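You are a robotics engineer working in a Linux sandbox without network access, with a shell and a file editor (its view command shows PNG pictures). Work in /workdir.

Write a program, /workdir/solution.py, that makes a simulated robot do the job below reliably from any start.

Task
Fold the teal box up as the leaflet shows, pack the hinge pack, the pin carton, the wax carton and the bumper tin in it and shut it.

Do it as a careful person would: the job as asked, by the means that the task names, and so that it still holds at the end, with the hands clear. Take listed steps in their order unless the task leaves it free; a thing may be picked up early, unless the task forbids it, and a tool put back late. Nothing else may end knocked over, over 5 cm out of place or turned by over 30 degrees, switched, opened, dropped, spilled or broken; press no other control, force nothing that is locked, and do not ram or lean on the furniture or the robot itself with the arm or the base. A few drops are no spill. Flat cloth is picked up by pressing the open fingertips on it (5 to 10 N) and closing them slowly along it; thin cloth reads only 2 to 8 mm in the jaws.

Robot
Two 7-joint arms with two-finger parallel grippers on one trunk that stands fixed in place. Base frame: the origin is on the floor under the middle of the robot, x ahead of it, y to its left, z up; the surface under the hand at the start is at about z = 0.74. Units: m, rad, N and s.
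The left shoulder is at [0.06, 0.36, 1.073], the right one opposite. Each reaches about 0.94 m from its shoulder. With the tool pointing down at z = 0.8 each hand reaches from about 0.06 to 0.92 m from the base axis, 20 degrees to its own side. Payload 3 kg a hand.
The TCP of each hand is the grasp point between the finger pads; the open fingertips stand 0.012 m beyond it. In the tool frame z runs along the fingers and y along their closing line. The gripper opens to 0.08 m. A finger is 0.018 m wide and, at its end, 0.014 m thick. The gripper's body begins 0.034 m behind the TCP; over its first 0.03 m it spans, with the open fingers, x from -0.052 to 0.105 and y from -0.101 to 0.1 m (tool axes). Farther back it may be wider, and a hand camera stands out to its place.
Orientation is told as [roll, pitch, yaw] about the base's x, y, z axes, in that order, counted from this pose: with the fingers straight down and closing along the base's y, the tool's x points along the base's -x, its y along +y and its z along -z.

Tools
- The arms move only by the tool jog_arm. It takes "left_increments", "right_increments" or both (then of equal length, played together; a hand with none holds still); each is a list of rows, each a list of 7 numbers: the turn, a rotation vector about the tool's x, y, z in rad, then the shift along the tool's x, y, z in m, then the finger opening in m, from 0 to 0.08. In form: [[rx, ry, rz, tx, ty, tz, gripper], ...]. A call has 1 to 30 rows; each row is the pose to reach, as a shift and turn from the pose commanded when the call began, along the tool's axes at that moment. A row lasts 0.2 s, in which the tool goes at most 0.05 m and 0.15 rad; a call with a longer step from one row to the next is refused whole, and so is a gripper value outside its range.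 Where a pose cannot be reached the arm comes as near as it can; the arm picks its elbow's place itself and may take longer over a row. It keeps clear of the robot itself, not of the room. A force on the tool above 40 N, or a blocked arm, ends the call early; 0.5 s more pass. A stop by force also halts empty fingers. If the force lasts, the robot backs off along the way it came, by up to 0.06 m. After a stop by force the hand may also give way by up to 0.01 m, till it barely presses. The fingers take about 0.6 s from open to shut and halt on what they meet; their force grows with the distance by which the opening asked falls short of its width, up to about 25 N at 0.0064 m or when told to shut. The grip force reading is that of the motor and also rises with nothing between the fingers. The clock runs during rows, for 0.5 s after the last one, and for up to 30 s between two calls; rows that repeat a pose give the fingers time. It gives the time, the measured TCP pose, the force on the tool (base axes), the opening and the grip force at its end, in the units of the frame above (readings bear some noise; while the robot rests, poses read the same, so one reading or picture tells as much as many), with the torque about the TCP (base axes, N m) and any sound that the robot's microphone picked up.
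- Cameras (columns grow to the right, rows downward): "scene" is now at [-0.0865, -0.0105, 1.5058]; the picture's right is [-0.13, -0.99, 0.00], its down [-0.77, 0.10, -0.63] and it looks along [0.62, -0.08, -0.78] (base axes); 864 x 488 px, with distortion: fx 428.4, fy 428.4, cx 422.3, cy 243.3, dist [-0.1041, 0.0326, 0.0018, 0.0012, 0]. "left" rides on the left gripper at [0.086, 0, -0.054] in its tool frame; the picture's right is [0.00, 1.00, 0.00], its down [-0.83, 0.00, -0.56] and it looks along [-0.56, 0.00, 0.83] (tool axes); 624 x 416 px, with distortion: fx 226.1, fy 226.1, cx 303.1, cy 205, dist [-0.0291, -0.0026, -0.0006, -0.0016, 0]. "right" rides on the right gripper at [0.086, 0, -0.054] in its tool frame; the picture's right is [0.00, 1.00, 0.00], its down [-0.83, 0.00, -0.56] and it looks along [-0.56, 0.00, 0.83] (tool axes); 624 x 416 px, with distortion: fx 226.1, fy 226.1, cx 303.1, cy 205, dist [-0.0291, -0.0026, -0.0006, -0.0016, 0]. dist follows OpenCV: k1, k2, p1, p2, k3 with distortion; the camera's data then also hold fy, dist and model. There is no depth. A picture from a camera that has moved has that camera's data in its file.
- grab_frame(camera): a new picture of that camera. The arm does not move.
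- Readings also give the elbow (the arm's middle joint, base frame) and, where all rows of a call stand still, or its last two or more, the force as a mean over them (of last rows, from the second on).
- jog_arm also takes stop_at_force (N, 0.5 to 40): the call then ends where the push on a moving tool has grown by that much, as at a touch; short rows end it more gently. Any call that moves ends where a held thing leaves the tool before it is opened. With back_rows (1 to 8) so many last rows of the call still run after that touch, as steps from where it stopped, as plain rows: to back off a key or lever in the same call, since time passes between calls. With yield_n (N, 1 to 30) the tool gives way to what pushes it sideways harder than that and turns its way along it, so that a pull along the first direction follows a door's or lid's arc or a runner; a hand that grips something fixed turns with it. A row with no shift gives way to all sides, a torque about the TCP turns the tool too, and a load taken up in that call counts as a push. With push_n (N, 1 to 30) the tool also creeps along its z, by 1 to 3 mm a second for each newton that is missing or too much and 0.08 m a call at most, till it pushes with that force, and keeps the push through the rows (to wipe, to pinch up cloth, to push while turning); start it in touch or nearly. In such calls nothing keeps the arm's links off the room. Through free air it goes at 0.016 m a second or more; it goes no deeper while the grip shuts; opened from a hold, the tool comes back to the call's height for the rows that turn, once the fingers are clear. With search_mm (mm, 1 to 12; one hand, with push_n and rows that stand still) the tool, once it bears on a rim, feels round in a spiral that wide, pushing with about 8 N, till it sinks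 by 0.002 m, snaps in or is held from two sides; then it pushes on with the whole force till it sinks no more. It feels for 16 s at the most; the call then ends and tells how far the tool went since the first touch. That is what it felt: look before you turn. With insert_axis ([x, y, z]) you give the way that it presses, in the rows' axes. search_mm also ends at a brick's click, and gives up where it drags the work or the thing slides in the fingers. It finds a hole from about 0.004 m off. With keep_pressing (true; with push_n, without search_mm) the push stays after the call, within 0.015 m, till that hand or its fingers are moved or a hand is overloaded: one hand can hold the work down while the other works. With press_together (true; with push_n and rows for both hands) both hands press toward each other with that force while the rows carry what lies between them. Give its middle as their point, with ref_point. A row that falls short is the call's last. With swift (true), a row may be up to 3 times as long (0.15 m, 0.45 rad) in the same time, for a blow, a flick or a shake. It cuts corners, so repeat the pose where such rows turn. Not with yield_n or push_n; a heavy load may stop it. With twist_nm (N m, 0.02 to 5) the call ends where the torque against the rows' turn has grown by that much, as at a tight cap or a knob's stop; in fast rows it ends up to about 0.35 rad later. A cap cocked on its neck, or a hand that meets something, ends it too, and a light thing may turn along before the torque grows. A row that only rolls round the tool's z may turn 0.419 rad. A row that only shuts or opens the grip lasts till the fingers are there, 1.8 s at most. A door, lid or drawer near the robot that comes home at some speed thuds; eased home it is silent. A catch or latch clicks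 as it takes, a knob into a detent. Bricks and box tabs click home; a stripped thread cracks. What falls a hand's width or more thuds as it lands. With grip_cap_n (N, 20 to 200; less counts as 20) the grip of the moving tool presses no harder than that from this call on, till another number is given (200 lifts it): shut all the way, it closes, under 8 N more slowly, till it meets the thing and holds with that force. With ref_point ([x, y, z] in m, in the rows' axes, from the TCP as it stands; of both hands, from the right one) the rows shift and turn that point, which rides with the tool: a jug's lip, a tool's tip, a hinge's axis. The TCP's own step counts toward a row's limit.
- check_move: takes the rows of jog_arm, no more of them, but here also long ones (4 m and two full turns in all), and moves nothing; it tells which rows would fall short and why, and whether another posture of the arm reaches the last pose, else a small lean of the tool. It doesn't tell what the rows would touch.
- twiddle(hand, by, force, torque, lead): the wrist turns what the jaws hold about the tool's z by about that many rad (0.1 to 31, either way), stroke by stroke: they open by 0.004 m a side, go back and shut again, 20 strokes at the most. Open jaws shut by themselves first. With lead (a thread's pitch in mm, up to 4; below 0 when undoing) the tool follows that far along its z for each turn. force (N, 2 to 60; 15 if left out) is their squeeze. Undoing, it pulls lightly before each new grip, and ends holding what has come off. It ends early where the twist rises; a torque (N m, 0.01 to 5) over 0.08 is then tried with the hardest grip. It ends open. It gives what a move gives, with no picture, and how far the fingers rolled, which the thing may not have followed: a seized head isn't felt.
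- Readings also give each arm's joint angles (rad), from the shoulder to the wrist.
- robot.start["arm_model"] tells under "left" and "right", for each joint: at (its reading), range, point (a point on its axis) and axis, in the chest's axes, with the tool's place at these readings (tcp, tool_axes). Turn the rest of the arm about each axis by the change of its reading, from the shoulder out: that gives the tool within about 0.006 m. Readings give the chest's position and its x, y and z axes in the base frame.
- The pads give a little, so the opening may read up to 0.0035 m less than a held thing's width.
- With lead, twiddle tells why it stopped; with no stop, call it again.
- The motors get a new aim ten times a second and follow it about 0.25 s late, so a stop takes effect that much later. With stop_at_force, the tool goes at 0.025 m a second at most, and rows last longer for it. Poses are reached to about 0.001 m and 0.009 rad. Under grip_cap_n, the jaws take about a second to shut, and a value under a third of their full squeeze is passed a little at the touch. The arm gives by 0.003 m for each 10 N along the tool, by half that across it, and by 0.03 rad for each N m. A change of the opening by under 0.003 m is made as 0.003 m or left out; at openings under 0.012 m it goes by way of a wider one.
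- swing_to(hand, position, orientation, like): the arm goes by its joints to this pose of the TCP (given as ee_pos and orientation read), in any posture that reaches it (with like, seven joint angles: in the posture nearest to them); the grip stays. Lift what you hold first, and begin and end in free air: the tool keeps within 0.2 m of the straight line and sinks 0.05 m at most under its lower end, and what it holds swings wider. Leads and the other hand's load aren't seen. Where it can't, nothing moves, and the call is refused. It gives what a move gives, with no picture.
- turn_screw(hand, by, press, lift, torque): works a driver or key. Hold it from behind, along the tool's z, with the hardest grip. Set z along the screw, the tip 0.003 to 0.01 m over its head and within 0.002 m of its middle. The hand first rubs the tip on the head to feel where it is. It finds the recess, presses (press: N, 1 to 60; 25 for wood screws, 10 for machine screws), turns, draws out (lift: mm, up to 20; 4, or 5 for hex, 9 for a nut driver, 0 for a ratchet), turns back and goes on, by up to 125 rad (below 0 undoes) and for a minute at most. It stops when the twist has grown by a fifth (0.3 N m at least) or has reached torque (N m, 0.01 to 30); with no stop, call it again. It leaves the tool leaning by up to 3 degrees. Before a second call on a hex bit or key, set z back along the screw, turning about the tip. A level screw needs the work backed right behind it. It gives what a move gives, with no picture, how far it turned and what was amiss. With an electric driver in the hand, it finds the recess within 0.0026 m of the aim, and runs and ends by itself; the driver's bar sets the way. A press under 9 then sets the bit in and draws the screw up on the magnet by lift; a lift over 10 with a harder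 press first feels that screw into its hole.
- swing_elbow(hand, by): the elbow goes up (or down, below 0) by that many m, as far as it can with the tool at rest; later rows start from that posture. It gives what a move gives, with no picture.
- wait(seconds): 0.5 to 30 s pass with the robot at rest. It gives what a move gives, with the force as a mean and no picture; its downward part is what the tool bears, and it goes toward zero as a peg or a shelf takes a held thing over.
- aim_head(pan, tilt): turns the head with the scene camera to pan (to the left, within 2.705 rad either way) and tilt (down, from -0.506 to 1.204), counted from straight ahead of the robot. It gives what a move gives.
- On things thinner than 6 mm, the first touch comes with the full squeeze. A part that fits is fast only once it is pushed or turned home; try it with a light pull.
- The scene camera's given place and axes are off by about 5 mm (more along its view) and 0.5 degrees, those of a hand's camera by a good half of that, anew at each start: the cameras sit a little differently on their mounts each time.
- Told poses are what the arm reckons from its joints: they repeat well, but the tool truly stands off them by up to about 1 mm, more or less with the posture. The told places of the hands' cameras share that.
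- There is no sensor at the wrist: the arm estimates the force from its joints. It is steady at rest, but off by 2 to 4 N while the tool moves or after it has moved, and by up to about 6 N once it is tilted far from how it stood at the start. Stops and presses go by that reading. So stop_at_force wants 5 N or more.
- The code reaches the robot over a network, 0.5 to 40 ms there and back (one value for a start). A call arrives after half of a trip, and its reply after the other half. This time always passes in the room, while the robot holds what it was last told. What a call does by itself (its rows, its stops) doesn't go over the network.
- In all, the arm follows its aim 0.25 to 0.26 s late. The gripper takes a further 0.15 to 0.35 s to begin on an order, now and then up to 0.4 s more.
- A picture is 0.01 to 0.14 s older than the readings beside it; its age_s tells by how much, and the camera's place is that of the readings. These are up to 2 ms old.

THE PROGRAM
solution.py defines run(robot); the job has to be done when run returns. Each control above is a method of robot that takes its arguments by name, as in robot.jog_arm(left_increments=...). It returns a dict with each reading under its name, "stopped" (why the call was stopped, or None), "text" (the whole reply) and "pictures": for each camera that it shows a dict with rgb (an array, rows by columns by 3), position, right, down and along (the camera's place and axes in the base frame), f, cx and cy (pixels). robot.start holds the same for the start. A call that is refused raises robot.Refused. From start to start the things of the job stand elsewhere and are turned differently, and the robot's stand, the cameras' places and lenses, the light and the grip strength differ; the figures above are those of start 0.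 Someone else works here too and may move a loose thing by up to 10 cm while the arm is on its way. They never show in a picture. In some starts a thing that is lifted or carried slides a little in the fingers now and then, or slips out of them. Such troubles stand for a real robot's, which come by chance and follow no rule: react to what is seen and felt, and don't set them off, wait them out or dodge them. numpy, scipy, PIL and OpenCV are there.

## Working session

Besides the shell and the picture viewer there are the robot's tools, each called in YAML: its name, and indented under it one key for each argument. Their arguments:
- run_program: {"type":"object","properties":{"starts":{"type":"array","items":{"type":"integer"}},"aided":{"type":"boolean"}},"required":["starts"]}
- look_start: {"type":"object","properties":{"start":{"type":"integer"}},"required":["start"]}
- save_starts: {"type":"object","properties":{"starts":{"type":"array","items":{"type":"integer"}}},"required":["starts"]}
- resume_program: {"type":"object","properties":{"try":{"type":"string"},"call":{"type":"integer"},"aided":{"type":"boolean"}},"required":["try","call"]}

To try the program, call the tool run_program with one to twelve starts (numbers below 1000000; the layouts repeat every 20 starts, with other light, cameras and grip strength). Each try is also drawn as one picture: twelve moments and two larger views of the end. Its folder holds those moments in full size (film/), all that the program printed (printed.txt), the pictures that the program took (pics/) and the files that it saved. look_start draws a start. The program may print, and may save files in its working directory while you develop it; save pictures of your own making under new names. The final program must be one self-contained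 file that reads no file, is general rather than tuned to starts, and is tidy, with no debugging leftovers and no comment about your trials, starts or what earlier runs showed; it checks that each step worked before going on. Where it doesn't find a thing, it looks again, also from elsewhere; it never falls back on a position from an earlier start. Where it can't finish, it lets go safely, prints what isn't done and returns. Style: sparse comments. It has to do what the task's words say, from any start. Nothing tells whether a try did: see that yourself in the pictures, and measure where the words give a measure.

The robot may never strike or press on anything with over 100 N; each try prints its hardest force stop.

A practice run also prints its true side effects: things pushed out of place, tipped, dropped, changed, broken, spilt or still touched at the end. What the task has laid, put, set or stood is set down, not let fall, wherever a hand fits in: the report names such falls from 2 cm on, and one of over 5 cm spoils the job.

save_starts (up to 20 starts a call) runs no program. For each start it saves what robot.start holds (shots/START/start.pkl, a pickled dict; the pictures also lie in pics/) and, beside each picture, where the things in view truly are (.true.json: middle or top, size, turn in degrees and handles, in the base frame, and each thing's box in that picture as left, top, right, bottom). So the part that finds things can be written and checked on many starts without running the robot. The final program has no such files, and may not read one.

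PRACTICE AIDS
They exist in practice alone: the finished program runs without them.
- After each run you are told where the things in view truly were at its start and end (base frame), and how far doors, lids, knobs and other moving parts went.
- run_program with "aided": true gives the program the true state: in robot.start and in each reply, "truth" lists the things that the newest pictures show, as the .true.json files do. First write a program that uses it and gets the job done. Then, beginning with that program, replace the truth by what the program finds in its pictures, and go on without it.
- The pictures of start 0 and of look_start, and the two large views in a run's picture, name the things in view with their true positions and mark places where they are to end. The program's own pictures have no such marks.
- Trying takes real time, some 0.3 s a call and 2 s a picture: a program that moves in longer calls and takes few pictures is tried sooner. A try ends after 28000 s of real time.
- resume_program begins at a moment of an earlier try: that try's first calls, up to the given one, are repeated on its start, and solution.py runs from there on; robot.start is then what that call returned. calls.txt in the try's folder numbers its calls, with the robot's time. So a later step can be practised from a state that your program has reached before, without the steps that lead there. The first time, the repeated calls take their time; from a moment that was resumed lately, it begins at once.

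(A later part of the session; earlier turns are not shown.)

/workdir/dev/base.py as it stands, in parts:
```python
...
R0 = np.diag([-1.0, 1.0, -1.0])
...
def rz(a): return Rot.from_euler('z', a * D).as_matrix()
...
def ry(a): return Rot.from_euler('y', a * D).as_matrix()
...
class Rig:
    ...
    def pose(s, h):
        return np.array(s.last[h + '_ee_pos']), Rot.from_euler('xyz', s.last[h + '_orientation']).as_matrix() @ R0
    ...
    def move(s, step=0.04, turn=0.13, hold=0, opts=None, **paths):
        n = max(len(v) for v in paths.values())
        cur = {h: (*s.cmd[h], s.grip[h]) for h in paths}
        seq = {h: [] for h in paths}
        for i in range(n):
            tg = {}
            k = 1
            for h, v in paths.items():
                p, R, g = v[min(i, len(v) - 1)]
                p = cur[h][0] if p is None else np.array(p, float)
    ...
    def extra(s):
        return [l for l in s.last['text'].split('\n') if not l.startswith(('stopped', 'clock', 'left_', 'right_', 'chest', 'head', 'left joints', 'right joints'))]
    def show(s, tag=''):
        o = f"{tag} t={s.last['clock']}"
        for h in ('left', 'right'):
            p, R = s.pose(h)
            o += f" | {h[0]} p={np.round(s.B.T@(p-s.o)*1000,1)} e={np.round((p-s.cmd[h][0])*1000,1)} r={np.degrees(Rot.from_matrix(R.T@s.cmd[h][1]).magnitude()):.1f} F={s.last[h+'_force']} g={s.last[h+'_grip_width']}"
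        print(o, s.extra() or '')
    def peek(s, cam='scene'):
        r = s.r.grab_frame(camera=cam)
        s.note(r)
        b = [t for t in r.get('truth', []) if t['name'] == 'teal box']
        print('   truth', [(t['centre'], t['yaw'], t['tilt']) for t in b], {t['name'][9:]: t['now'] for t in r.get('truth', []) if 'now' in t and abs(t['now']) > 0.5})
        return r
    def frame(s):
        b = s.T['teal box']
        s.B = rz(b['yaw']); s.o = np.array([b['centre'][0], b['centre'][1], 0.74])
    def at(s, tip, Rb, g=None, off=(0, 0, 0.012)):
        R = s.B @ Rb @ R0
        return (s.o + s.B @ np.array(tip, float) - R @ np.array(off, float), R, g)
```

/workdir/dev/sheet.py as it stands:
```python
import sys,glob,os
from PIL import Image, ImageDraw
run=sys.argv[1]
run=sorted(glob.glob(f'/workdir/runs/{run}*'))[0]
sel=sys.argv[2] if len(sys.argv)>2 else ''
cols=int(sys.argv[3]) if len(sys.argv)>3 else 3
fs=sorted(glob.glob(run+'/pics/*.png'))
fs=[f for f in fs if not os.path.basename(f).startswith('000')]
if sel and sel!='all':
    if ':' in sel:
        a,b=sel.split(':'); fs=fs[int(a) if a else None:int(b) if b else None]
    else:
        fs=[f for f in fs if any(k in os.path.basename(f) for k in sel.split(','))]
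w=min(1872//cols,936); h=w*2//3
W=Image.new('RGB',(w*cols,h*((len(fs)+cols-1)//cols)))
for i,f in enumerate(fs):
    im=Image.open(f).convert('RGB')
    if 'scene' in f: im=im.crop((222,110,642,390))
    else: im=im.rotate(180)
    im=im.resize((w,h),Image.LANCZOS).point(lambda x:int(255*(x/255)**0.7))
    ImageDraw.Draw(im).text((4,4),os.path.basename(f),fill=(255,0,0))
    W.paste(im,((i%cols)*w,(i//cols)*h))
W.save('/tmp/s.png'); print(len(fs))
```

```bash
cd /workdir; cat dev/base.py > solution.py; cat >> solution.py <<'E'

def run(robot):
    g = Rig(robot); g.frame(); at = g.at
    g.move(left=[([0.35, 0.45, 1.15], R0, None)])
    for sg, press, roll in ((-1, 20, 10), (1, 12, 10)):
        g.peek('scene'); g.frame()
        w0 = 0.072
        def P(r, w, u, z):
            # r: lean inward, fingertip on the base at (u, z)
            return at((sg * u, 0, z), ry(-sg * r) @ rz(90), w, (0, sg * w / 2, 0.012))
        u0 = 0.1455 + 0.003 - w0
        g.move(right=[P(-2, w0, u0, 0.12), P(-2, w0, u0, 0.008)])
        g.move(right=[P(-2, w0, u0, -0.005)], step=0.002, opts=dict(stop_at_force=6)); g.show('touch')
        g.move(right=[(None, None, None)], hold=3, opts=dict(push_n=press)); g.show('press')
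        g.move(right=[(None, None, 0.060)], hold=3, opts=dict(push_n=press)); g.show('close'); print(g.last['right_finger_force'])
        g.peek('right')
        w = g.last['right_grip_width']
        p, R = g.cmd['right']; piv = p + R @ [0, sg * w / 2, 0.012]
        rows = []
        for i, a in enumerate(np.linspace(2, roll, 5)):
            Q = g.B @ ry(-sg * a) @ g.B.T
            rows.append((piv + Q @ (p - piv), Q @ R, 0.056))
        g.move(right=rows, opts=dict(push_n=press)); g.show('roll'); print(g.last['right_finger_force'])
        g.peek('right')
        g.move(right=[(None, None, 0.04)], hold=3, opts=dict(push_n=press)); g.show('close'); print(g.last['right_finger_force'])
        g.peek('right')
        g.move(right=[(None, None, 0.03)], hold=3, opts=dict(push_n=press)); g.show('close'); print(g.last['right_finger_force'])
        g.peek('right')
        g.move(right=[(g.cmd['right'][0] + [0, 0, 0.003], None, None), (None, None, 0.08)], hold=4); g.peek('right')
        g.move(right=[(g.cmd['right'][0] + [0, 0, 0.1], None, None)]); g.peek('right')
E
```

```text
(no output)
```

run_program:
  starts: [19]
  aided: true

```text
start 19: the program ran to its end; ended at 34 s after 33 calls; force stops 2, the hardest at 48 N; side effects: none; picture: runs/007_start19/film.png
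truly, at the start (base frame, m): teal box middle [0.463, -0.129, 0.741], turned 2.0 degrees; hinge pack middle [0.762, -0.076, 0.75], turned -93.0 degrees; teal box inside top [0.463, -0.127, 0.743], turned 2.0 degrees; pin carton middle [0.67, 0.16, 0.75], turned -141.0 degrees; wax carton middle [0.761, 0.145, 0.749], turned -106.0 degrees; bumper tin middle [0.653, -0.069, 0.75], turned -151.0 degrees; leaflet middle [0.504, 0.347, 0.873], turned 2.0 degrees; teal box right lid wing middle [0.565, 0.096, 0.741], turned to 0.0 degrees (shut 90.0, open 0.0); teal box right front ear middle [0.588, -0.236, 0.741], turned to -0.0 degrees (shut 90.0, open 0.0); teal box lid flap middle [0.451, 0.19, 0.741], turned to 0.0 degrees (shut 90.0, open 0.0); teal box lid middle [0.455, 0.089, 0.741], turned to 0.0 degrees (shut 90.0, open 0.0); teal box inner wall middle [0.47, -0.295, 0.741], turned to -0.0 degrees (shut 90.0, open 0.0); teal box wall top middle [0.469, -0.268, 0.741], turned to -0.0 degrees (shut 90.0, open 0.0); teal box right back ear middle [0.58, -0.013, 0.741], turned to 0.0 degrees (shut 90.0, open 0.0); teal box front wall middle [0.467, -0.24, 0.741], turned to -0.0 degrees (shut 90.0, open 0.0); teal box right side middle [0.584, -0.124, 0.741], turned to 0.0 degrees (shut 90.0, open 0.0)
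truly, at the end (base frame, m): teal box middle [0.438, -0.125, 0.742], turned 0.0 degrees; hinge pack middle [0.762, -0.076, 0.75], turned -93.0 degrees; teal box inside top [0.438, -0.123, 0.743], turned 0.0 degrees; pin carton middle [0.67, 0.16, 0.75], turned -141.0 degrees; wax carton middle [0.761, 0.145, 0.749], turned -106.0 degrees; bumper tin middle [0.653, -0.069, 0.75], turned -151.0 degrees; teal box right side middle [0.559, -0.125, 0.742], turned to 0.0 degrees (shut 90.0, open 0.0); teal box right back ear middle [0.559, -0.014, 0.742], turned to 0.1 degrees (shut 90.0, open 0.0); teal box right front ear middle [0.559, -0.237, 0.742], turned to 0.1 degrees (shut 90.0, open 0.0); teal box back wall middle [0.438, -0.014, 0.741], turned to -0.0 degrees (shut 90.0, open 0.0); teal box front wall middle [0.438, -0.236, 0.742], turned to 0.0 degrees (shut 90.0, open 0.0); teal box wall top middle [0.438, -0.264, 0.742], turned to -0.0 degrees (shut 90.0, open 0.0); teal box right lid wing middle [0.549, 0.095, 0.742], turned to 0.0 degrees (shut 90.0, open 0.0); teal box inner wall middle [0.438, -0.292, 0.742], turned to -0.0 degrees (shut 90.0, open 0.0); leg socket middle [0.845, -0.03, 0.76], turned 0.0 degrees; teal box lid middle [0.438, 0.092, 0.741], turned to -0.0 degrees (shut 90.0, open 0.0)
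truly, parts that move: teal box right lid wing turns from 90 (shut) to 0 (open) degrees: 0 at the start, 0 to 0 on the way, 0 at the end; teal box right front ear turns from 90 (shut) to 0 (open) degrees: -0 at the start, -0 to 0.1 on the way, 0.1 at the end; teal box lid flap turns from 90 (shut) to 0 (open) degrees: 0 at the start, 0 to 0 on the way, 0 at the end; teal box lid turns from 90 (shut) to 0 (open) degrees: 0 at the start, 0 to 0 on the way, -0 at the end; teal box inner wall turns from 90 (shut) to 0 (open) degrees: -0 at the start, -0 to -0 on the way, -0 at the end; teal box wall top turns from 90 (shut) to 0 (open) degrees: -0 at the start, -0 to -0 on the way, -0 at the end; teal box right back ear turns from 90 (shut) to 0 (open) degrees: 0 at the start, 0 to 0.1 on the way, 0.1 at the end; teal box front wall turns from 90 (shut) to 0 (open) degrees: -0 at the start, -0 to 0.1 on the way, 0 at the end
-5.0, -2.8, 24.6] g=0.0599 
13.4
   truth [([0.467, -0.128, 0.741], 2.0, 0)] {'left side': 10.1}
close t=15.0 | l p=[-92.7 582.2 410.5] e=[ 0.  -0.4  0.5] r=0.1 F=[-1.2, 0.6, -1.1] g=0.08 | r p=[-107.8    1.    17.5] e=[0. 0. 0.] r=0.0 F=[0.5, -1.4, 18.9] g=0.0396 
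0.1
   truth [([0.474, -0.128, 0.741], 3.0, 0)] {}
close t=16.6 | l p=[-92.6 582.1 410.4] e=[ 0.1 -0.5  0.4] r=0.1 F=[-0.1, 0.8, -0.9] g=0.08 | r p=[-106.4    1.    16.8] e=[0. 0. 0.] r=0.0 F=[3.6, -2.7, 18.4] g=0.0299 
0.9
   truth [([0.47, -0.128, 0.741], 2.0, 0)] {}
STOPPED stopped in row 2 (right hand): the force on the tool passed its limit at 48
   truth [([0.485, -0.125, 0.741], 3.0, 0)] {}
   truth [([0.484, -0.125, 0.742], 3.0, 0)] {}
   truth [([0.484, -0.125, 0.742], 3.0, 0)] {}
STOPPED stopped in row 2 (right hand): the force on the tool changed by as much as 
touch t=22.7 | l p=[-103.7  580.6  410.4] e=[ 0.1 -0.6  0.4] r=0.1 F=[-0.9, 0.3, -1.0] g=0.08 | r p=[112.2   0.3  14.4] e=[0. 0. 0.] r=0.0 F=[-0.5, -1.6, 1.4] g=0.072 ['stops so far: 1, the hardest at 48 N']
press t=24.0 | l p=[-103.8  580.8  410.4] e=[-0.1 -0.4  0.4] r=0.1 F=[-0.9, 0.4, -0.9] g=0.08 | r p=[112.3   0.3  13.8] e=[0. 0. 0.] r=0.0 F=[-4.1, -3.2, 13.7] g=0.0715 ['stops so far: 1, the hardest at 48 N']
close t=25.6 | l p=[-103.7  580.8  410.4] e=[ 0.  -0.4  0.4] r=0.1 F=[-0.6, 1.0, -1.0] g=0.08 | r p=[113.5   0.5  13.8] e=[0. 0. 0.] r=0.0 F=[-1.5, -3.1, 12.7] g=0.0595 ['stops so far: 1, the hardest at 48 N']
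0.2
   truth [([0.482, -0.125, 0.741], 3.0, 0)] {}
roll t=27.2 | l p=[-103.6  580.7  410.4] e=[ 0.1 -0.5  0.4] r=0.1 F=[-0.9, 0.0, -1.4] g=0.08 | r p=[111.    0.5  18.4] e=[0. 0. 0.] r=0.0 F=[3.1, -2.8, 15.4] g=0.0588 ['stops so far: 1, the hardest at 48 N']
8.2
   truth [([0.482, -0.125, 0.741], 3.0, 0)] {'right side': 10.4}
STOPPED stopped in row 2 (right hand): the force on the tool passed its limit at 40
close t=28.4 | l p=[-103.5  580.9  410.3] e=[ 0.2 -0.3  0.3] r=0.1 F=[-0.6, 0.1, -0.7] g=0.08 | r p=[110.3   0.2  18.1] e=[0. 0. 0.] r=0.0 F=[-0.1, -1.6, 3.3] g=0.0396 ['stops so far: 2, the hardest at 48 N']
0.1
   truth [([0.459, -0.125, 0.741], 1.0, 0)] {}
close t=30.1 | l p=[-103.6  580.8  410.4] e=[ 0.1 -0.4  0.4] r=0.1 F=[-0.4, 0.0, -0.7] g=0.08 | r p=[110.1   0.5  17. ] e=[0. 0. 0.] r=0.0 F=[-2.6, -2.6, 11.0] g=0.0296 ['stops so far: 2, the hardest at 48 N']
0.9
   truth [([0.459, -0.125, 0.741], 1.0, 0)] {}
   truth [([0.439, -0.125, 0.741], 0.0, 0)] {}
   truth [([0.438, -0.125, 0.742], 0.0, 0)] {}
```

```bash
cd /workdir; sed 's/| l p.*| r/| r/' runs/007*/printed.txt | head -20; python3 dev/sheet.py 007 right 4
```

```text
   truth [([0.463, -0.129, 0.741], 2.0, 0)] {}
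STOPPED stopped in row 5 (right hand): the force on the tool changed by as much as 
touch t=7.8 | r p=[-112.5    0.7   13.8] e=[0. 0. 0.] r=0.0 F=[0.1, -1.5, 1.8] g=0.072 
press t=9.2 | r p=[-112.4    0.7   13.6] e=[0. 0. 0.] r=0.0 F=[-2.4, -3.9, 19.9] g=0.072 
close t=10.9 | r p=[-112.     0.9   13.8] e=[0. 0. 0.] r=0.0 F=[-1.1, -3.4, 21.2] g=0.0607 
2.8
   truth [([0.467, -0.128, 0.741], 2.0, 0)] {}
roll t=13.0 | r p=[-109.8    1.2   18.2] e=[0. 0. 0.] r=0.0 F=[-5.0, -2.8, 24.6] g=0.0599 
13.4
   truth [([0.467, -0.128, 0.741], 2.0, 0)] {'left side': 10.1}
close t=15.0 | r p=[-107.8    1.    17.5] e=[0. 0. 0.] r=0.0 F=[0.5, -1.4, 18.9] g=0.0396 
0.1
   truth [([0.474, -0.128, 0.741], 3.0, 0)] {}
close t=16.6 | r p=[-106.4    1.    16.8] e=[0. 0. 0.] r=0.0 F=[3.6, -2.7, 18.4] g=0.0299 
0.9
   truth [([0.47, -0.128, 0.741], 2.0, 0)] {}
STOPPED stopped in row 2 (right hand): the force on the tool passed its limit at 48
   truth [([0.485, -0.125, 0.741], 3.0, 0)] {}
   truth [([0.484, -0.125, 0.742], 3.0, 0)] {}
   truth [([0.484, -0.125, 0.742], 3.0, 0)] {}
12
```

View /tmp/s.png

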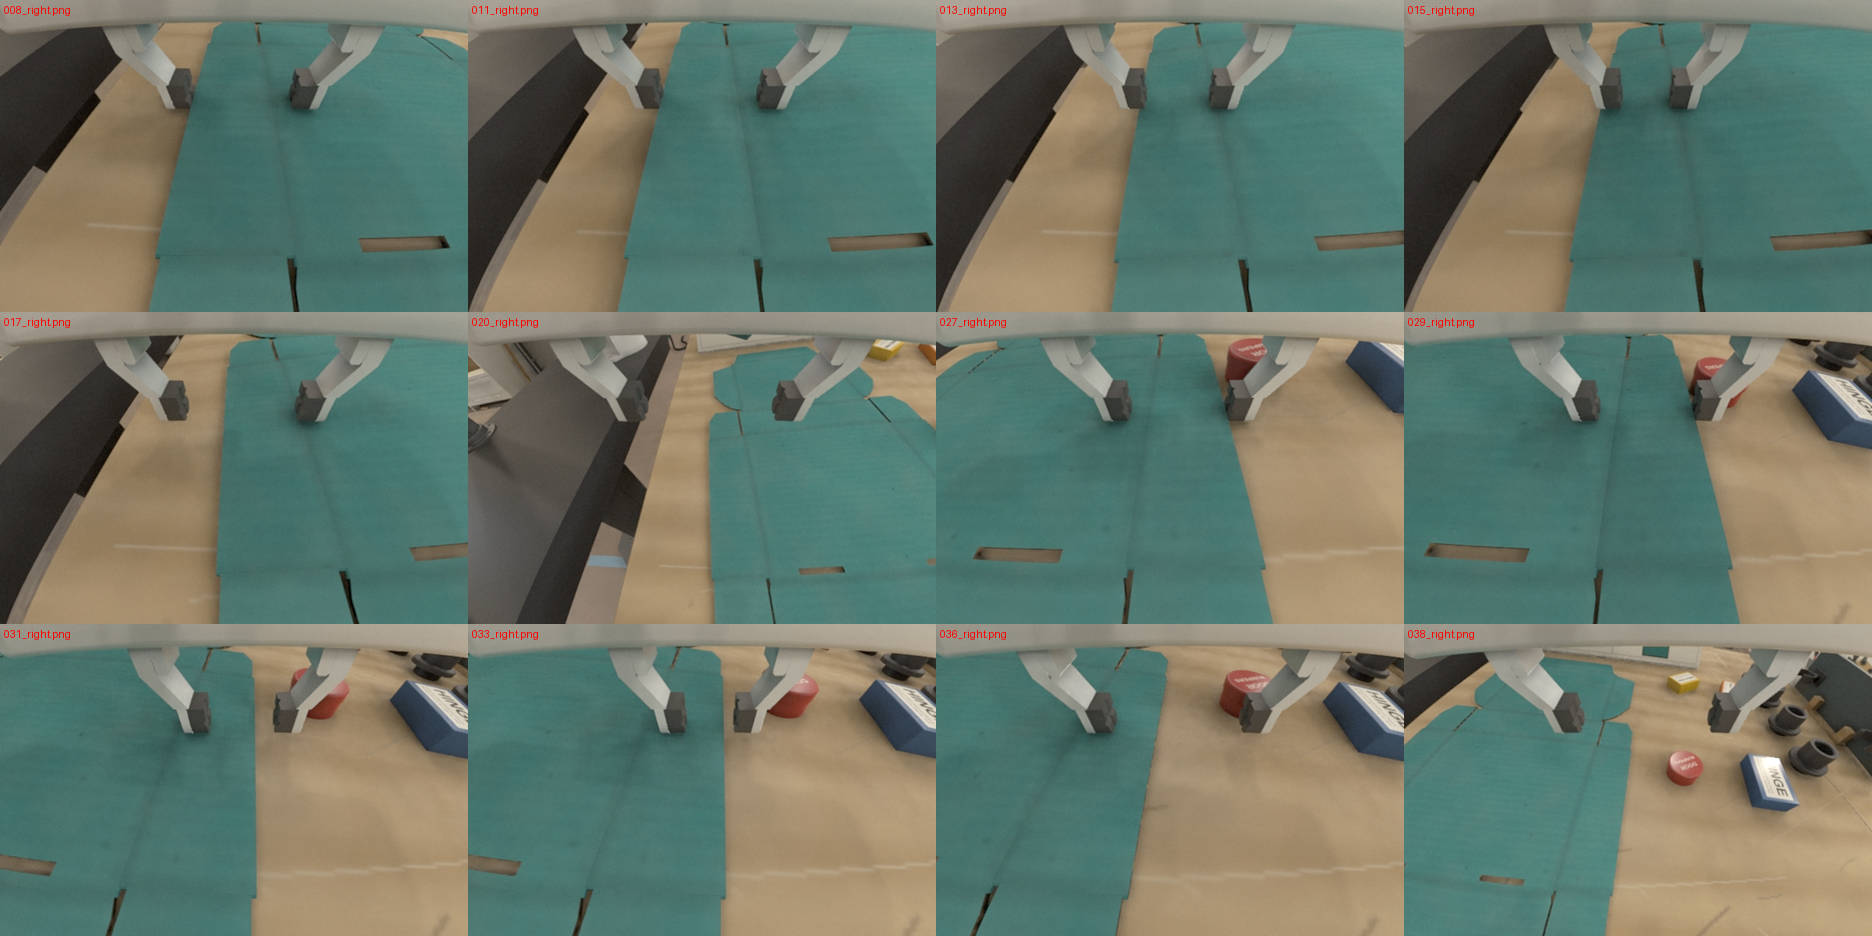

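```bash
cd /workdir; python3 - <<'E'
s=open('dev/base.py').read()
s=s.replace("""        for h in ('left', 'right'):
            p, R = s.pose(h)
            o +=""","""        for h in s.moved:
            p, R = s.pose(h)
            o +=""").replace("n = max(len(v) for v in paths.values())","n = max(len(v) for v in paths.values()); s.moved = list(paths)").replace("""g={s.last[h+'_grip_width']}\"""","""g={s.last[h+'_grip_width']}/{s.last[h+'_finger_force']}\"""").replace("(('stopped', 'clock',","(('stopped', 'stops so far', 'clock',")
open('dev/base.py','w').write(s)
E
cat dev/base.py > solution.py; cat >> solution.py <<'E'

def run(robot):
    g = Rig(robot); g.frame(); at = g.at
    g.move(left=[([0.35, 0.45, 1.15], R0, None)])
    for sg, press, roll in ((-1, 15, 27), (1, 15, 27)):
        g.peek('scene'); g.frame()
        w0 = 0.078
        def P(r, w, u, z):
            return at((sg * u, 0, z), ry(-sg * r) @ rz(90), w, (0, sg * w / 2, 0.012))
        u0 = 0.1455 + 0.003 - w0
        g.move(right=[P(-2, w0, u0, 0.12), P(-2, w0, u0, 0.008)])
        g.move(right=[P(-2, w0, u0, -0.005)], step=0.002, opts=dict(stop_at_force=6)); g.show('touch')
        g.move(right=[(None, None, None)], hold=2, opts=dict(push_n=press)); g.show('press')
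        for w in np.arange(w0 - 0.004, 0.055, -0.0031):
            g.move(right=[(None, None, w)], hold=1, opts=dict(push_n=press)); g.show('close')
            if g.last['right_finger_force'] > 6: break
        wc = w
        w = g.last['right_grip_width']
        p, R = g.cmd['right']; piv = p + R @ [0, sg * (w / 2 + 0.014), 0.012]
        rows = []
        for i, a in enumerate(np.linspace(2, roll + 2, 10)):
            Q = g.B @ ry(-sg * a) @ g.B.T
            rows.append((piv + Q @ (p - piv), Q @ R, wc if i < 4 else wc - 0.0035))
        g.move(right=rows, opts=dict(push_n=press)); g.show('roll')
        g.peek('right')
        g.move(right=[(g.cmd['right'][0] + [0, 0, 0.008], None, None)]); g.peek('right')
        g.move(right=[(None, None, 0.08), (g.cmd['right'][0] + [0, 0, 0.05], None, None)], hold=2); g.peek('right')
        g.frame()
        def C(r, w, z=0.022):
            Rb = ry(-sg * r) @ rz(90)
            return at((sg * 0.0965, 0, 0.0015), Rb, w, (0, 0, z))
        g.move(right=[at((sg * 0.12, 0, 0.06), rz(90), 0.08), at((sg * 0.12, 0, 0.005), rz(90), 0.08)]); g.peek('right')
        g.move(right=[at((sg * (0.0965 + 0.0235 * w / 0.08), 0, 0.005 + 0.002 * (w < 0.02)), rz(90), w) for w in np.linspace(0.07, 0, 8)], hold=2); g.show('clamp'); g.peek('right')
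        g.move(right=[(None, None, 0.06)], hold=2); g.peek('right')
        for r in (10, 20, 28):
            g.move(right=[C(0, 0.06, 0.03), C(0, 0, 0.03)], hold=4)
            g.move(right=[C(a, 0, 0.03) for a in np.linspace(0, r, 6)], hold=1); g.show(f'over {r}'); g.peek('right')
            g.move(right=[C(r / 2, 0.05, 0.03), C(0, 0.06, 0.03)], hold=3); g.peek('right')
        robot.wait(seconds=20); g.peek('right')
        g.move(right=[(g.cmd['right'][0] + [0, 0, 0.1], None, None)])
E
```

```text
(no output)
```

run_program:
  starts: [19]
  aided: true

```text
start 19: the program ran to its end; ended at 134 s after 81 calls; force stops 2, the hardest at 87 N; side effects: none; picture: runs/008_start19/film.png
truly, at the start (base frame, m): teal box middle [0.463, -0.129, 0.741], turned 2.0 degrees; hinge pack middle [0.762, -0.076, 0.75], turned -93.0 degrees; teal box inside top [0.463, -0.127, 0.743], turned 2.0 degrees; pin carton middle [0.67, 0.16, 0.75], turned -141.0 degrees; wax carton middle [0.761, 0.145, 0.749], turned -106.0 degrees; bumper tin middle [0.653, -0.069, 0.75], turned -151.0 degrees; leaflet middle [0.504, 0.347, 0.873], turned 2.0 degrees; teal box right lid wing middle [0.565, 0.096, 0.741], turned to 0.0 degrees (shut 90.0, open 0.0); teal box right front ear middle [0.588, -0.236, 0.741], turned to -0.0 degrees (shut 90.0, open 0.0); teal box lid flap middle [0.451, 0.19, 0.741], turned to 0.0 degrees (shut 90.0, open 0.0); teal box lid middle [0.455, 0.089, 0.741], turned to 0.0 degrees (shut 90.0, open 0.0); teal box inner wall middle [0.47, -0.295, 0.741], turned to -0.0 degrees (shut 90.0, open 0.0); teal box wall top middle [0.469, -0.268, 0.741], turned to -0.0 degrees (shut 90.0, open 0.0); teal box right back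 ear middle [0.58, -0.013, 0.741], turned to 0.0 degrees (shut 90.0, open 0.0); teal box front wall middle [0.467, -0.24, 0.741], turned to -0.0 degrees (shut 90.0, open 0.0); teal box right side middle [0.584, -0.124, 0.741], turned to 0.0 degrees (shut 90.0, open 0.0)
truly, at the end (base frame, m): teal box middle [0.466, -0.124, 0.742], turned 2.0 degrees; hinge pack middle [0.762, -0.076, 0.75], turned -93.0 degrees; teal box inside top [0.466, -0.123, 0.743], turned 2.0 degrees; pin carton middle [0.67, 0.16, 0.75], turned -141.0 degrees; wax carton middle [0.761, 0.145, 0.749], turned -106.0 degrees; bumper tin middle [0.653, -0.069, 0.75], turned -151.0 degrees; teal box right side middle [0.587, -0.12, 0.742], turned to 0.1 degrees (shut 90.0, open 0.0); teal box right back ear middle [0.583, -0.009, 0.742], turned to 0.0 degrees (shut 90.0, open 0.0); teal box right front ear middle [0.591, -0.232, 0.742], turned to 0.0 degrees (shut 90.0, open 0.0); teal box back wall middle [0.462, -0.013, 0.742], turned to 0.0 degrees (shut 90.0, open 0.0); teal box front wall middle [0.47, -0.235, 0.742], turned to 0.0 degrees (shut 90.0, open 0.0); teal box wall top middle [0.471, -0.263, 0.742], turned to -0.0 degrees (shut 90.0, open 0.0); teal box inner wall middle [0.472, -0.291, 0.742], turned to -0.0 degrees (shut 90.0, open 0.0); teal box right lid wing middle [0.569, 0.1, 0.742], turned to 0.0 degrees (shut 90.0, open 0.0); teal box left side middle [0.345, -0.128, 0.742], turned to 0.5 degrees (shut 90.0, open 0.0); teal box lid middle [0.459, 0.093, 0.742], turned to -0.0 degrees (shut 90.0, open 0.0)
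truly, parts that move: teal box right lid wing turns from 90 (shut) to 0 (open) degrees: 0 at the start, 0 to 0 on the way, 0 at the end; teal box right front ear turns from 90 (shut) to 0 (open) degrees: -0 at the start, -0 to -0 on the way, 0 at the end; teal box lid flap turns from 90 (shut) to 0 (open) degrees: 0 at the start, 0 to 0 on the way, 0 at the end; teal box lid turns from 90 (shut) to 0 (open) degrees: 0 at the start, 0 to 0 on the way, -0 at the end; teal box inner wall turns from 90 (shut) to 0 (open) degrees: -0 at the start, -0 to -0 on the way, -0 at the end; teal box wall top turns from 90 (shut) to 0 (open) degrees: -0 at the start, -0 to -0 on the way, -0 at the end; teal box right back ear turns from 90 (shut) to 0 (open) degrees: 0 at the start, 0 to 0 on the way, 0 at the end; teal box front wall turns from 90 (shut) to 0 (open) degrees: -0 at the start, -0 to -0 on the way, 0 at the end
=[ 0.1  0.3 -0.5] r=0.1 F=[0.4, -0.9, 0.0] g=0.0/26.3 
   truth [([0.484, -0.126, 0.742], 3.0, 0)] {}
   truth [([0.484, -0.126, 0.742], 3.0, 0)] {}
over 20 t=39.9 | r p=[-86.5   0.5  28.7] e=[-0.3  0.5 -1. ] r=0.3 F=[0.9, -0.7, -0.4] g=0.0/29.0 
   truth [([0.484, -0.126, 0.742], 3.0, 0)] {}
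   truth [([0.484, -0.126, 0.742], 3.0, 0)] {}
over 28 t=46.1 | r p=[-82.6  -0.2  27.7] e=[-0.2 -0.2 -0.3] r=0.4 F=[-0.2, -1.4, -0.2] g=0.0/26.0 
   truth [([0.484, -0.126, 0.742], 3.0, 0)] {}
   truth [([0.484, -0.126, 0.742], 3.0, 0)] {}
   truth [([0.484, -0.126, 0.742], 3.0, 0)] {}
   truth [([0.484, -0.126, 0.742], 3.0, 0)] {}
STOPPED stopped in row 3 (right hand): the force on the tool changed by as much as 
touch t=73.4 | r p=[109.9  -0.9  14. ] e=[0. 0. 0.] r=0.0 F=[0.4, -0.5, 1.0] g=0.0777/0.1 
press t=74.6 | r p=[110.2  -0.8  13.7] e=[0. 0. 0.] r=0.0 F=[-3.4, -3.6, 14.4] g=0.0772/0.2 
close t=76.0 | r p=[110.9  -0.7  13.6] e=[0. 0. 0.] r=0.0 F=[-2.8, -3.6, 16.2] g=0.0733/0.1 
close t=77.0 | r p=[111.3  -0.5  13.7] e=[0. 0. 0.] r=0.0 F=[-1.6, -3.6, 15.8] g=0.0706/1.2 
close t=77.9 | r p=[112.1  -0.6  13.6] e=[0. 0. 0.] r=0.0 F=[1.2, -3.2, 13.3] g=0.0683/2.0 
close t=79.4 | r p=[112.4  -0.5  13.6] e=[0. 0. 0.] r=0.0 F=[-0.4, -3.9, 16.1] g=0.0649/2.5 
close t=80.8 | r p=[112.5  -0.5  13.5] e=[0. 0. 0.] r=0.0 F=[2.8, -3.5, 15.3] g=0.0644/9.0 
roll t=83.4 | r p=[100.7  -0.4  30. ] e=[0. 0. 0.] r=0.0 F=[1.1, -5.6, 20.6] g=0.0568/0.1 
   truth [([0.485, -0.126, 0.741], 3.0, 0)] {}
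   truth [([0.484, -0.125, 0.741], 3.0, 0)] {}
SHORT right [-0.0008 -0.0001 -0.0092] 0.015721294654659164 []
   truth [([0.474, -0.125, 0.742], 3.0, 0)] {}
   truth [([0.474, -0.125, 0.742], 3.0, 0)] {}
clamp t=91.2 | r p=[96.   1.  18.8] e=[-0.6  0.9 -0.2] r=0.2 F=[1.1, -1.1, -0.5] g=0.0/28.7 
   truth [([0.474, -0.125, 0.742], 3.0, 0)] {}
   truth [([0.474, -0.125, 0.742], 3.0, 0)] {}
over 10 t=97.4 | r p=[90.4  0.4 30.8] e=[-0.9  0.3 -0.2] r=0.1 F=[1.4, 0.0, -0.3] g=0.0/23.1 
   truth [([0.474, -0.125, 0.742], 3.0, 0)] {}
   truth [([0.474, -0.125, 0.742], 3.0, 0)] {}
over 20 t=103.5 | r p=[85.7  0.6 29.4] e=[-0.5  0.6 -0.3] r=0.3 F=[0.7, -1.0, 0.7] g=0.0/25.8 
   truth [([0.474, -0.125, 0.742], 3.0, 0)] {}
   truth [([0.474, -0.125, 0.742], 3.0, 0)] {}
over 28 t=110.2 | r p=[81.8  0.3 27.7] e=[-0.6  0.3 -0.3] r=0.2 F=[0.8, -0.9, 0.3] g=0.0/26.0 
   truth [([0.474, -0.125, 0.742], 3.0, 0)] {}
   truth [([0.466, -0.124, 0.742], 2.0, 0)] {}
   truth [([0.466, -0.124, 0.742], 2.0, 0)] {}
```

```bash
cd /workdir; cat runs/008*/printed.txt | head -42; python3 dev/sheet.py 008 1:13 4
```

```text
   truth [([0.463, -0.129, 0.741], 2.0, 0)] {}
STOPPED stopped in row 4 (right hand): the force on the tool changed by as much as 
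touch t=7.8 | r p=[-109.6    0.5   14. ] e=[0. 0. 0.] r=0.0 F=[0.3, -0.9, 1.9] g=0.08/0.1 
press t=8.9 | r p=[-109.6    0.6   13.6] e=[0. 0. 0.] r=0.0 F=[-0.7, -2.5, 13.9] g=0.08/0.1 
STOPPED stopped in row 1 (right hand): the force on the tool passed its limit at 44
close t=9.9 | r p=[-109.     0.7   14. ] e=[0. 0. 0.] r=0.0 F=[1.1, -1.4, 1.9] g=0.0738/0.1 
close t=11.4 | r p=[-109.2    0.6   13.8] e=[0. 0. 0.] r=0.0 F=[-2.0, -2.9, 14.2] g=0.0718/2.7 
close t=12.3 | r p=[-109.5    0.5   13.9] e=[0. 0. 0.] r=0.0 F=[-0.7, -3.1, 14.6] g=0.0679/0.4 
close t=13.3 | r p=[-109.     0.7   13.8] e=[0. 0. 0.] r=0.0 F=[-2.1, -3.4, 16.2] g=0.0657/3.1 
close t=14.6 | r p=[-108.9    0.8   13.8] e=[0. 0. 0.] r=0.0 F=[-1.8, -4.0, 16.5] g=0.0617/0.0 
close t=15.6 | r p=[-108.9    1.    13.8] e=[0. 0. 0.] r=0.0 F=[-1.1, -3.8, 16.7] g=0.0599/3.9 
close t=16.9 | r p=[-108.7    1.1   13.8] e=[0. 0. 0.] r=0.0 F=[-1.4, -3.5, 13.7] g=0.0547/0.0 
roll t=19.5 | r p=[-97.4   1.3  27.9] e=[0. 0. 0.] r=0.0 F=[-2.3, -0.5, 24.7] g=0.0494/0.0 
   truth [([0.473, -0.127, 0.741], 3.0, 0)] {}
   truth [([0.473, -0.127, 0.741], 3.0, 0)] {}
   truth [([0.484, -0.126, 0.742], 3.0, 0)] {}
STOPPED stopped in row 6 (right hand): the force on the tool passed its limit at 87
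   truth [([0.484, -0.126, 0.741], 3.0, 0)] {}
clamp t=27.7 | r p=[-96.9  -0.5  18.1] e=[-0.3 -0.5 -0.9] r=0.4 F=[-0.2, 0.5, 0.7] g=0.0/28.7 
   truth [([0.484, -0.126, 0.742], 3.0, 0)] {}
   truth [([0.484, -0.126, 0.742], 3.0, 0)] {}
over 10 t=34.2 | r p=[-91.2   0.3  30.5] e=[ 0.1  0.3 -0.5] r=0.1 F=[0.4, -0.9, 0.0] g=0.0/26.3 
   truth [([0.484, -0.126, 0.742], 3.0, 0)] {}
   truth [([0.484, -0.126, 0.742], 3.0, 0)] {}
over 20 t=39.9 | r p=[-86.5   0.5  28.7] e=[-0.3  0.5 -1. ] r=0.3 F=[0.9, -0.7, -0.4] g=0.0/29.0 
   truth [([0.484, -0.126, 0.742], 3.0, 0)] {}
   truth [([0.484, -0.126, 0.742], 3.0, 0)] {}
over 28 t=46.1 | r p=[-82.6  -0.2  27.7] e=[-0.2 -0.2 -0.3] r=0.4 F=[-0.2, -1.4, -0.2] g=0.0/26.0 
   truth [([0.484, -0.126, 0.742], 3.0, 0)] {}
   truth [([0.484, -0.126, 0.742], 3.0, 0)] {}
   truth [([0.484, -0.126, 0.742], 3.0, 0)] {}
   truth [([0.484, -0.126, 0.742], 3.0, 0)] {}
STOPPED stopped in row 3 (right hand): the force on the tool changed by as much as 
touch t=73.4 | r p=[109.9  -0.9  14. ] e=[0. 0. 0.] r=0.0 F=[0.4, -0.5, 1.0] g=0.0777/0.1 
press t=74.6 | r p=[110.2  -0.8  13.7] e=[0. 0. 0.] r=0.0 F=[-3.4, -3.6, 14.4] g=0.0772/0.2 
close t=76.0 | r p=[110.9  -0.7  13.6] e=[0. 0. 0.] r=0.0 F=[-2.8, -3.6, 16.2] g=0.0733/0.1 
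close t=77.0 | r p=[111.3  -0.5  13.7] e=[0. 0. 0.] r=0.0 F=[-1.6, -3.6, 15.8] g=0.0706/1.2 
close t=77.9 | r p=[112.1  -0.6  13.6] e=[0. 0. 0.] r=0.0 F=[1.2, -3.2, 13.3] g=0.0683/2.0 
close t=79.4 | r p=[112.4  -0.5  13.6] e=[0. 0. 0.] r=0.0 F=[-0.4, -3.9, 16.1] g=0.0649/2.5 
close t=80.8 | r p=[112.5  -0.5  13.5] e=[0. 0. 0.] r=0.0 F=[2.8, -3.5, 15.3] g=0.0644/9.0 
roll t=83.4 | r p=[100.7  -0.4  30. ] e=[0. 0. 0.] r=0.0 F=[1.1, -5.6, 20.6] g=0.0568/0.1 
   truth [([0.485, -0.126, 0.741], 3.0, 0)] {}
12
```

View /tmp/s.png

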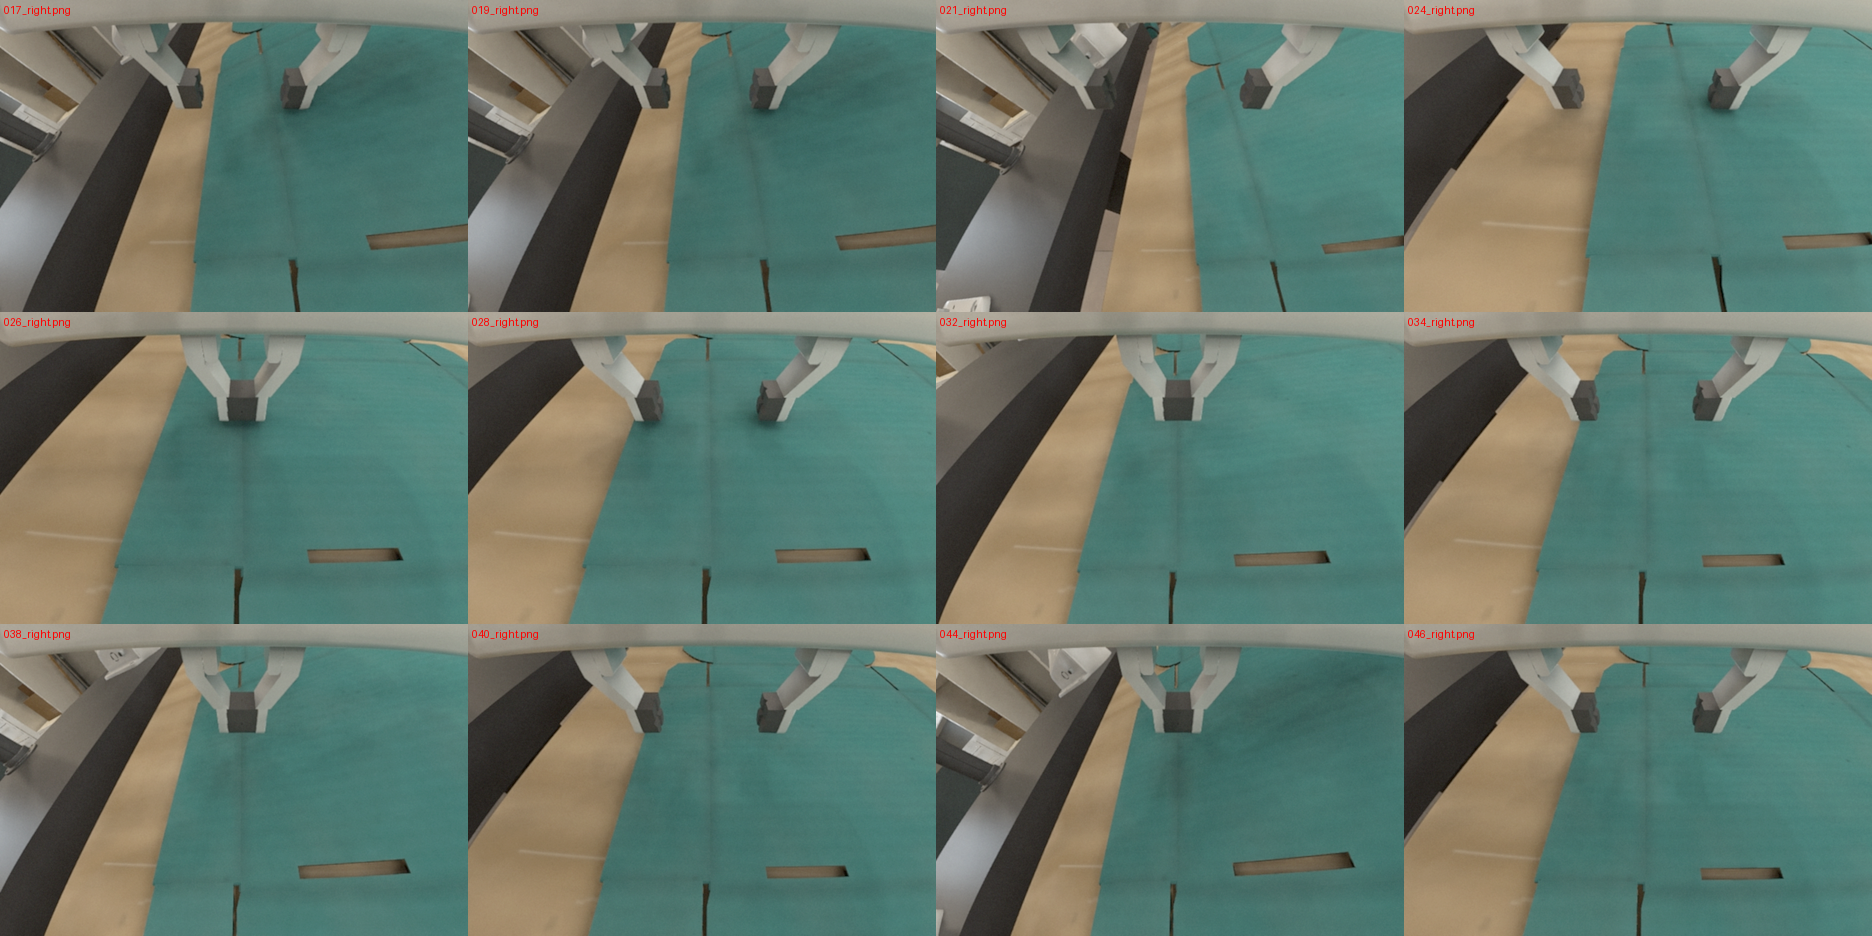

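```bash
cd /workdir; cat >> dev/base.py <<'E'

import builtins
_log = open('log.txt', 'w')
def print(*a, **k):
    builtins.print(*a, **k, file=_log, flush=True)
E
cat dev/base.py > solution.py; cat >> solution.py <<'E'

def run(robot):
    g = Rig(robot); g.frame(); at = g.at
    g.move(left=[([0.35, 0.45, 1.15], R0, None)])
    g.move(right=[at((0, 0, 0.1), rz(90), 0), at((0, 0, 0.012), rz(90), 0)]); g.show('above')
    for z in (0.005, 0.004, 0.003, 0.002, 0.001, 0.0, -0.001, -0.002, -0.003, 0.01):
        g.move(right=[at((0, 0, z), rz(90), 0)], step=0.003, hold=1); g.show(f'z {z}')
    g.move(right=[at((0, 0, -0.005), rz(90), 0)], step=0.002, opts=dict(stop_at_force=6)); g.show('touch')
    g.move(right=[(g.cmd['right'][0] + [0, 0, 0.01], None, None)], hold=1); g.show('lift')
    g.cmd['right'] = g.pose('right')
    g.move(right=[at((0, 0, -0.005), rz(90), 0)], step=0.002, opts=dict(stop_at_force=6)); g.show('touch')
    g.move(right=[(None, None, None)], hold=4, opts=dict(push_n=15)); g.show('press')
    g.move(right=[(None, None, None)], hold=2); g.show('stay')
    g.move(right=[(g.cmd['right'][0] + [0, 0, 0.02], None, None)], hold=1); g.show('lift')
    g.cmd['right'] = g.pose('right')
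    for sg, dz in ((-1, 0.003), (1, 0.003)):
        g.move(right=[(g.cmd['right'][0] + [0, 0, 0.05], None, None)])
        g.peek('scene'); g.frame()
        w0 = 0.072
        def P(r, w, u, z, gr=None):
            return at((sg * u, 0, z), ry(-sg * r) @ rz(90), gr or w, (0, sg * (w / 2 + (0.014 if r > 0 else 0)), 0.012))
        u0 = 0.1455 + 0.002 - w0
        g.move(right=[P(-1.2, w0, u0, 0.06), P(-1.2, w0, u0, 0.010)]); g.show('above')
        g.move(right=[P(-1.2, w0, u0, 0.003 - dz)], step=0.002); g.show('down')
        g.move(right=[(None, None, 0.064)], hold=3); g.show('close'); g.peek('right')
        w = g.last['right_grip_width']
        uc = u0 + (w0 - w) / 2 - 0.014
        for r in (2, 5, 10, 15, 20, 25):
            d = w + 0.014 - 0.049
            chord = d * np.cos(r * D) + np.sqrt(0.049 ** 2 - (d * np.sin(r * D)) ** 2) - 0.014
            g.move(right=[P(r, chord, uc, 0.003 - dz, chord - 0.0035)], turn=0.03, hold=1); g.show(f'roll {r} {chord:.4f}'); g.peek('right')
        g.move(right=[(g.cmd['right'][0] + [0, 0, 0.012], None, None)]); g.peek('right')
        g.move(right=[(None, None, 0.08), (g.cmd['right'][0] + [0, 0, 0.05], None, None)], hold=2); g.peek('right')
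        robot.wait(seconds=10); g.peek('right')
E
```

```text
(no output)
```

run_program:
  starts: [19]
  aided: true

```text
start 19: the program ran to its end; ended at 80 s after 66 calls; force stops 0; side effects: none; picture: runs/009_start19/film.png
truly, at the start (base frame, m): teal box middle [0.463, -0.129, 0.741], turned 2.0 degrees; hinge pack middle [0.762, -0.076, 0.75], turned -93.0 degrees; teal box inside top [0.463, -0.127, 0.743], turned 2.0 degrees; pin carton middle [0.67, 0.16, 0.75], turned -141.0 degrees; wax carton middle [0.761, 0.145, 0.749], turned -106.0 degrees; bumper tin middle [0.653, -0.069, 0.75], turned -151.0 degrees; leaflet middle [0.504, 0.347, 0.873], turned 2.0 degrees; teal box right lid wing middle [0.565, 0.096, 0.741], turned to 0.0 degrees (shut 90.0, open 0.0); teal box right front ear middle [0.588, -0.236, 0.741], turned to -0.0 degrees (shut 90.0, open 0.0); teal box lid flap middle [0.451, 0.19, 0.741], turned to 0.0 degrees (shut 90.0, open 0.0); teal box lid middle [0.455, 0.089, 0.741], turned to 0.0 degrees (shut 90.0, open 0.0); teal box inner wall middle [0.47, -0.295, 0.741], turned to -0.0 degrees (shut 90.0, open 0.0); teal box wall top middle [0.469, -0.268, 0.741], turned to -0.0 degrees (shut 90.0, open 0.0); teal box right back ear middle [0.58, -0.013, 0.741], turned to 0.0 degrees (shut 90.0, open 0.0); teal box front wall middle [0.467, -0.24, 0.741], turned to -0.0 degrees (shut 90.0, open 0.0); teal box right side middle [0.584, -0.124, 0.741], turned to 0.0 degrees (shut 90.0, open 0.0)
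truly, at the end (base frame, m): teal box middle [0.463, -0.127, 0.741], turned 2.0 degrees; hinge pack middle [0.762, -0.076, 0.75], turned -93.0 degrees; teal box inside top [0.463, -0.125, 0.743], turned 2.0 degrees; pin carton middle [0.67, 0.16, 0.75], turned -141.0 degrees; wax carton middle [0.761, 0.145, 0.749], turned -106.0 degrees; bumper tin middle [0.653, -0.069, 0.75], turned -151.0 degrees; teal box right side middle [0.585, -0.123, 0.742], turned to 0.4 degrees (shut 90.0, open 0.0); teal box right front ear middle [0.588, -0.235, 0.742], turned to 0.0 degrees (shut 90.0, open 0.0); teal box right back ear middle [0.581, -0.012, 0.742], turned to 0.0 degrees (shut 90.0, open 0.0); teal box front wall middle [0.467, -0.238, 0.742], turned to 0.0 degrees (shut 90.0, open 0.0); teal box back wall middle [0.46, -0.016, 0.741], turned to 0.0 degrees (shut 90.0, open 0.0); teal box wall top middle [0.468, -0.266, 0.742], turned to -0.0 degrees (shut 90.0, open 0.0); teal box inner wall middle [0.469, -0.294, 0.742], turned to -0.0 degrees (shut 90.0, open 0.0); teal box right lid wing middle [0.567, 0.097, 0.742], turned to 0.0 degrees (shut 90.0, open 0.0); teal box left side middle [0.342, -0.131, 0.742], turned to 1.2 degrees (shut 90.0, open 0.0); teal box lid middle [0.456, 0.09, 0.741], turned to -0.0 degrees (shut 90.0, open 0.0)
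truly, parts that move: teal box right lid wing turns from 90 (shut) to 0 (open) degrees: 0 at the start, 0 to 0 on the way, 0 at the end; teal box right front ear turns from 90 (shut) to 0 (open) degrees: -0 at the start, -0 to -0 on the way, 0 at the end; teal box lid flap turns from 90 (shut) to 0 (open) degrees: 0 at the start, 0 to 0 on the way, 0 at the end; teal box lid turns from 90 (shut) to 0 (open) degrees: 0 at the start, 0 to 0 on the way, -0 at the end; teal box inner wall turns from 90 (shut) to 0 (open) degrees: -0 at the start, -0 to -0 on the way, -0 at the end; teal box wall top turns from 90 (shut) to 0 (open) degrees: -0 at the start, -0 to -0 on the way, -0 at the end; teal box right back ear turns from 90 (shut) to 0 (open) degrees: 0 at the start, 0 to 0 on the way, 0 at the end; teal box front wall turns from 90 (shut) to 0 (open) degrees: -0 at the start, -0 to -0 on the way, 0 at the end
```

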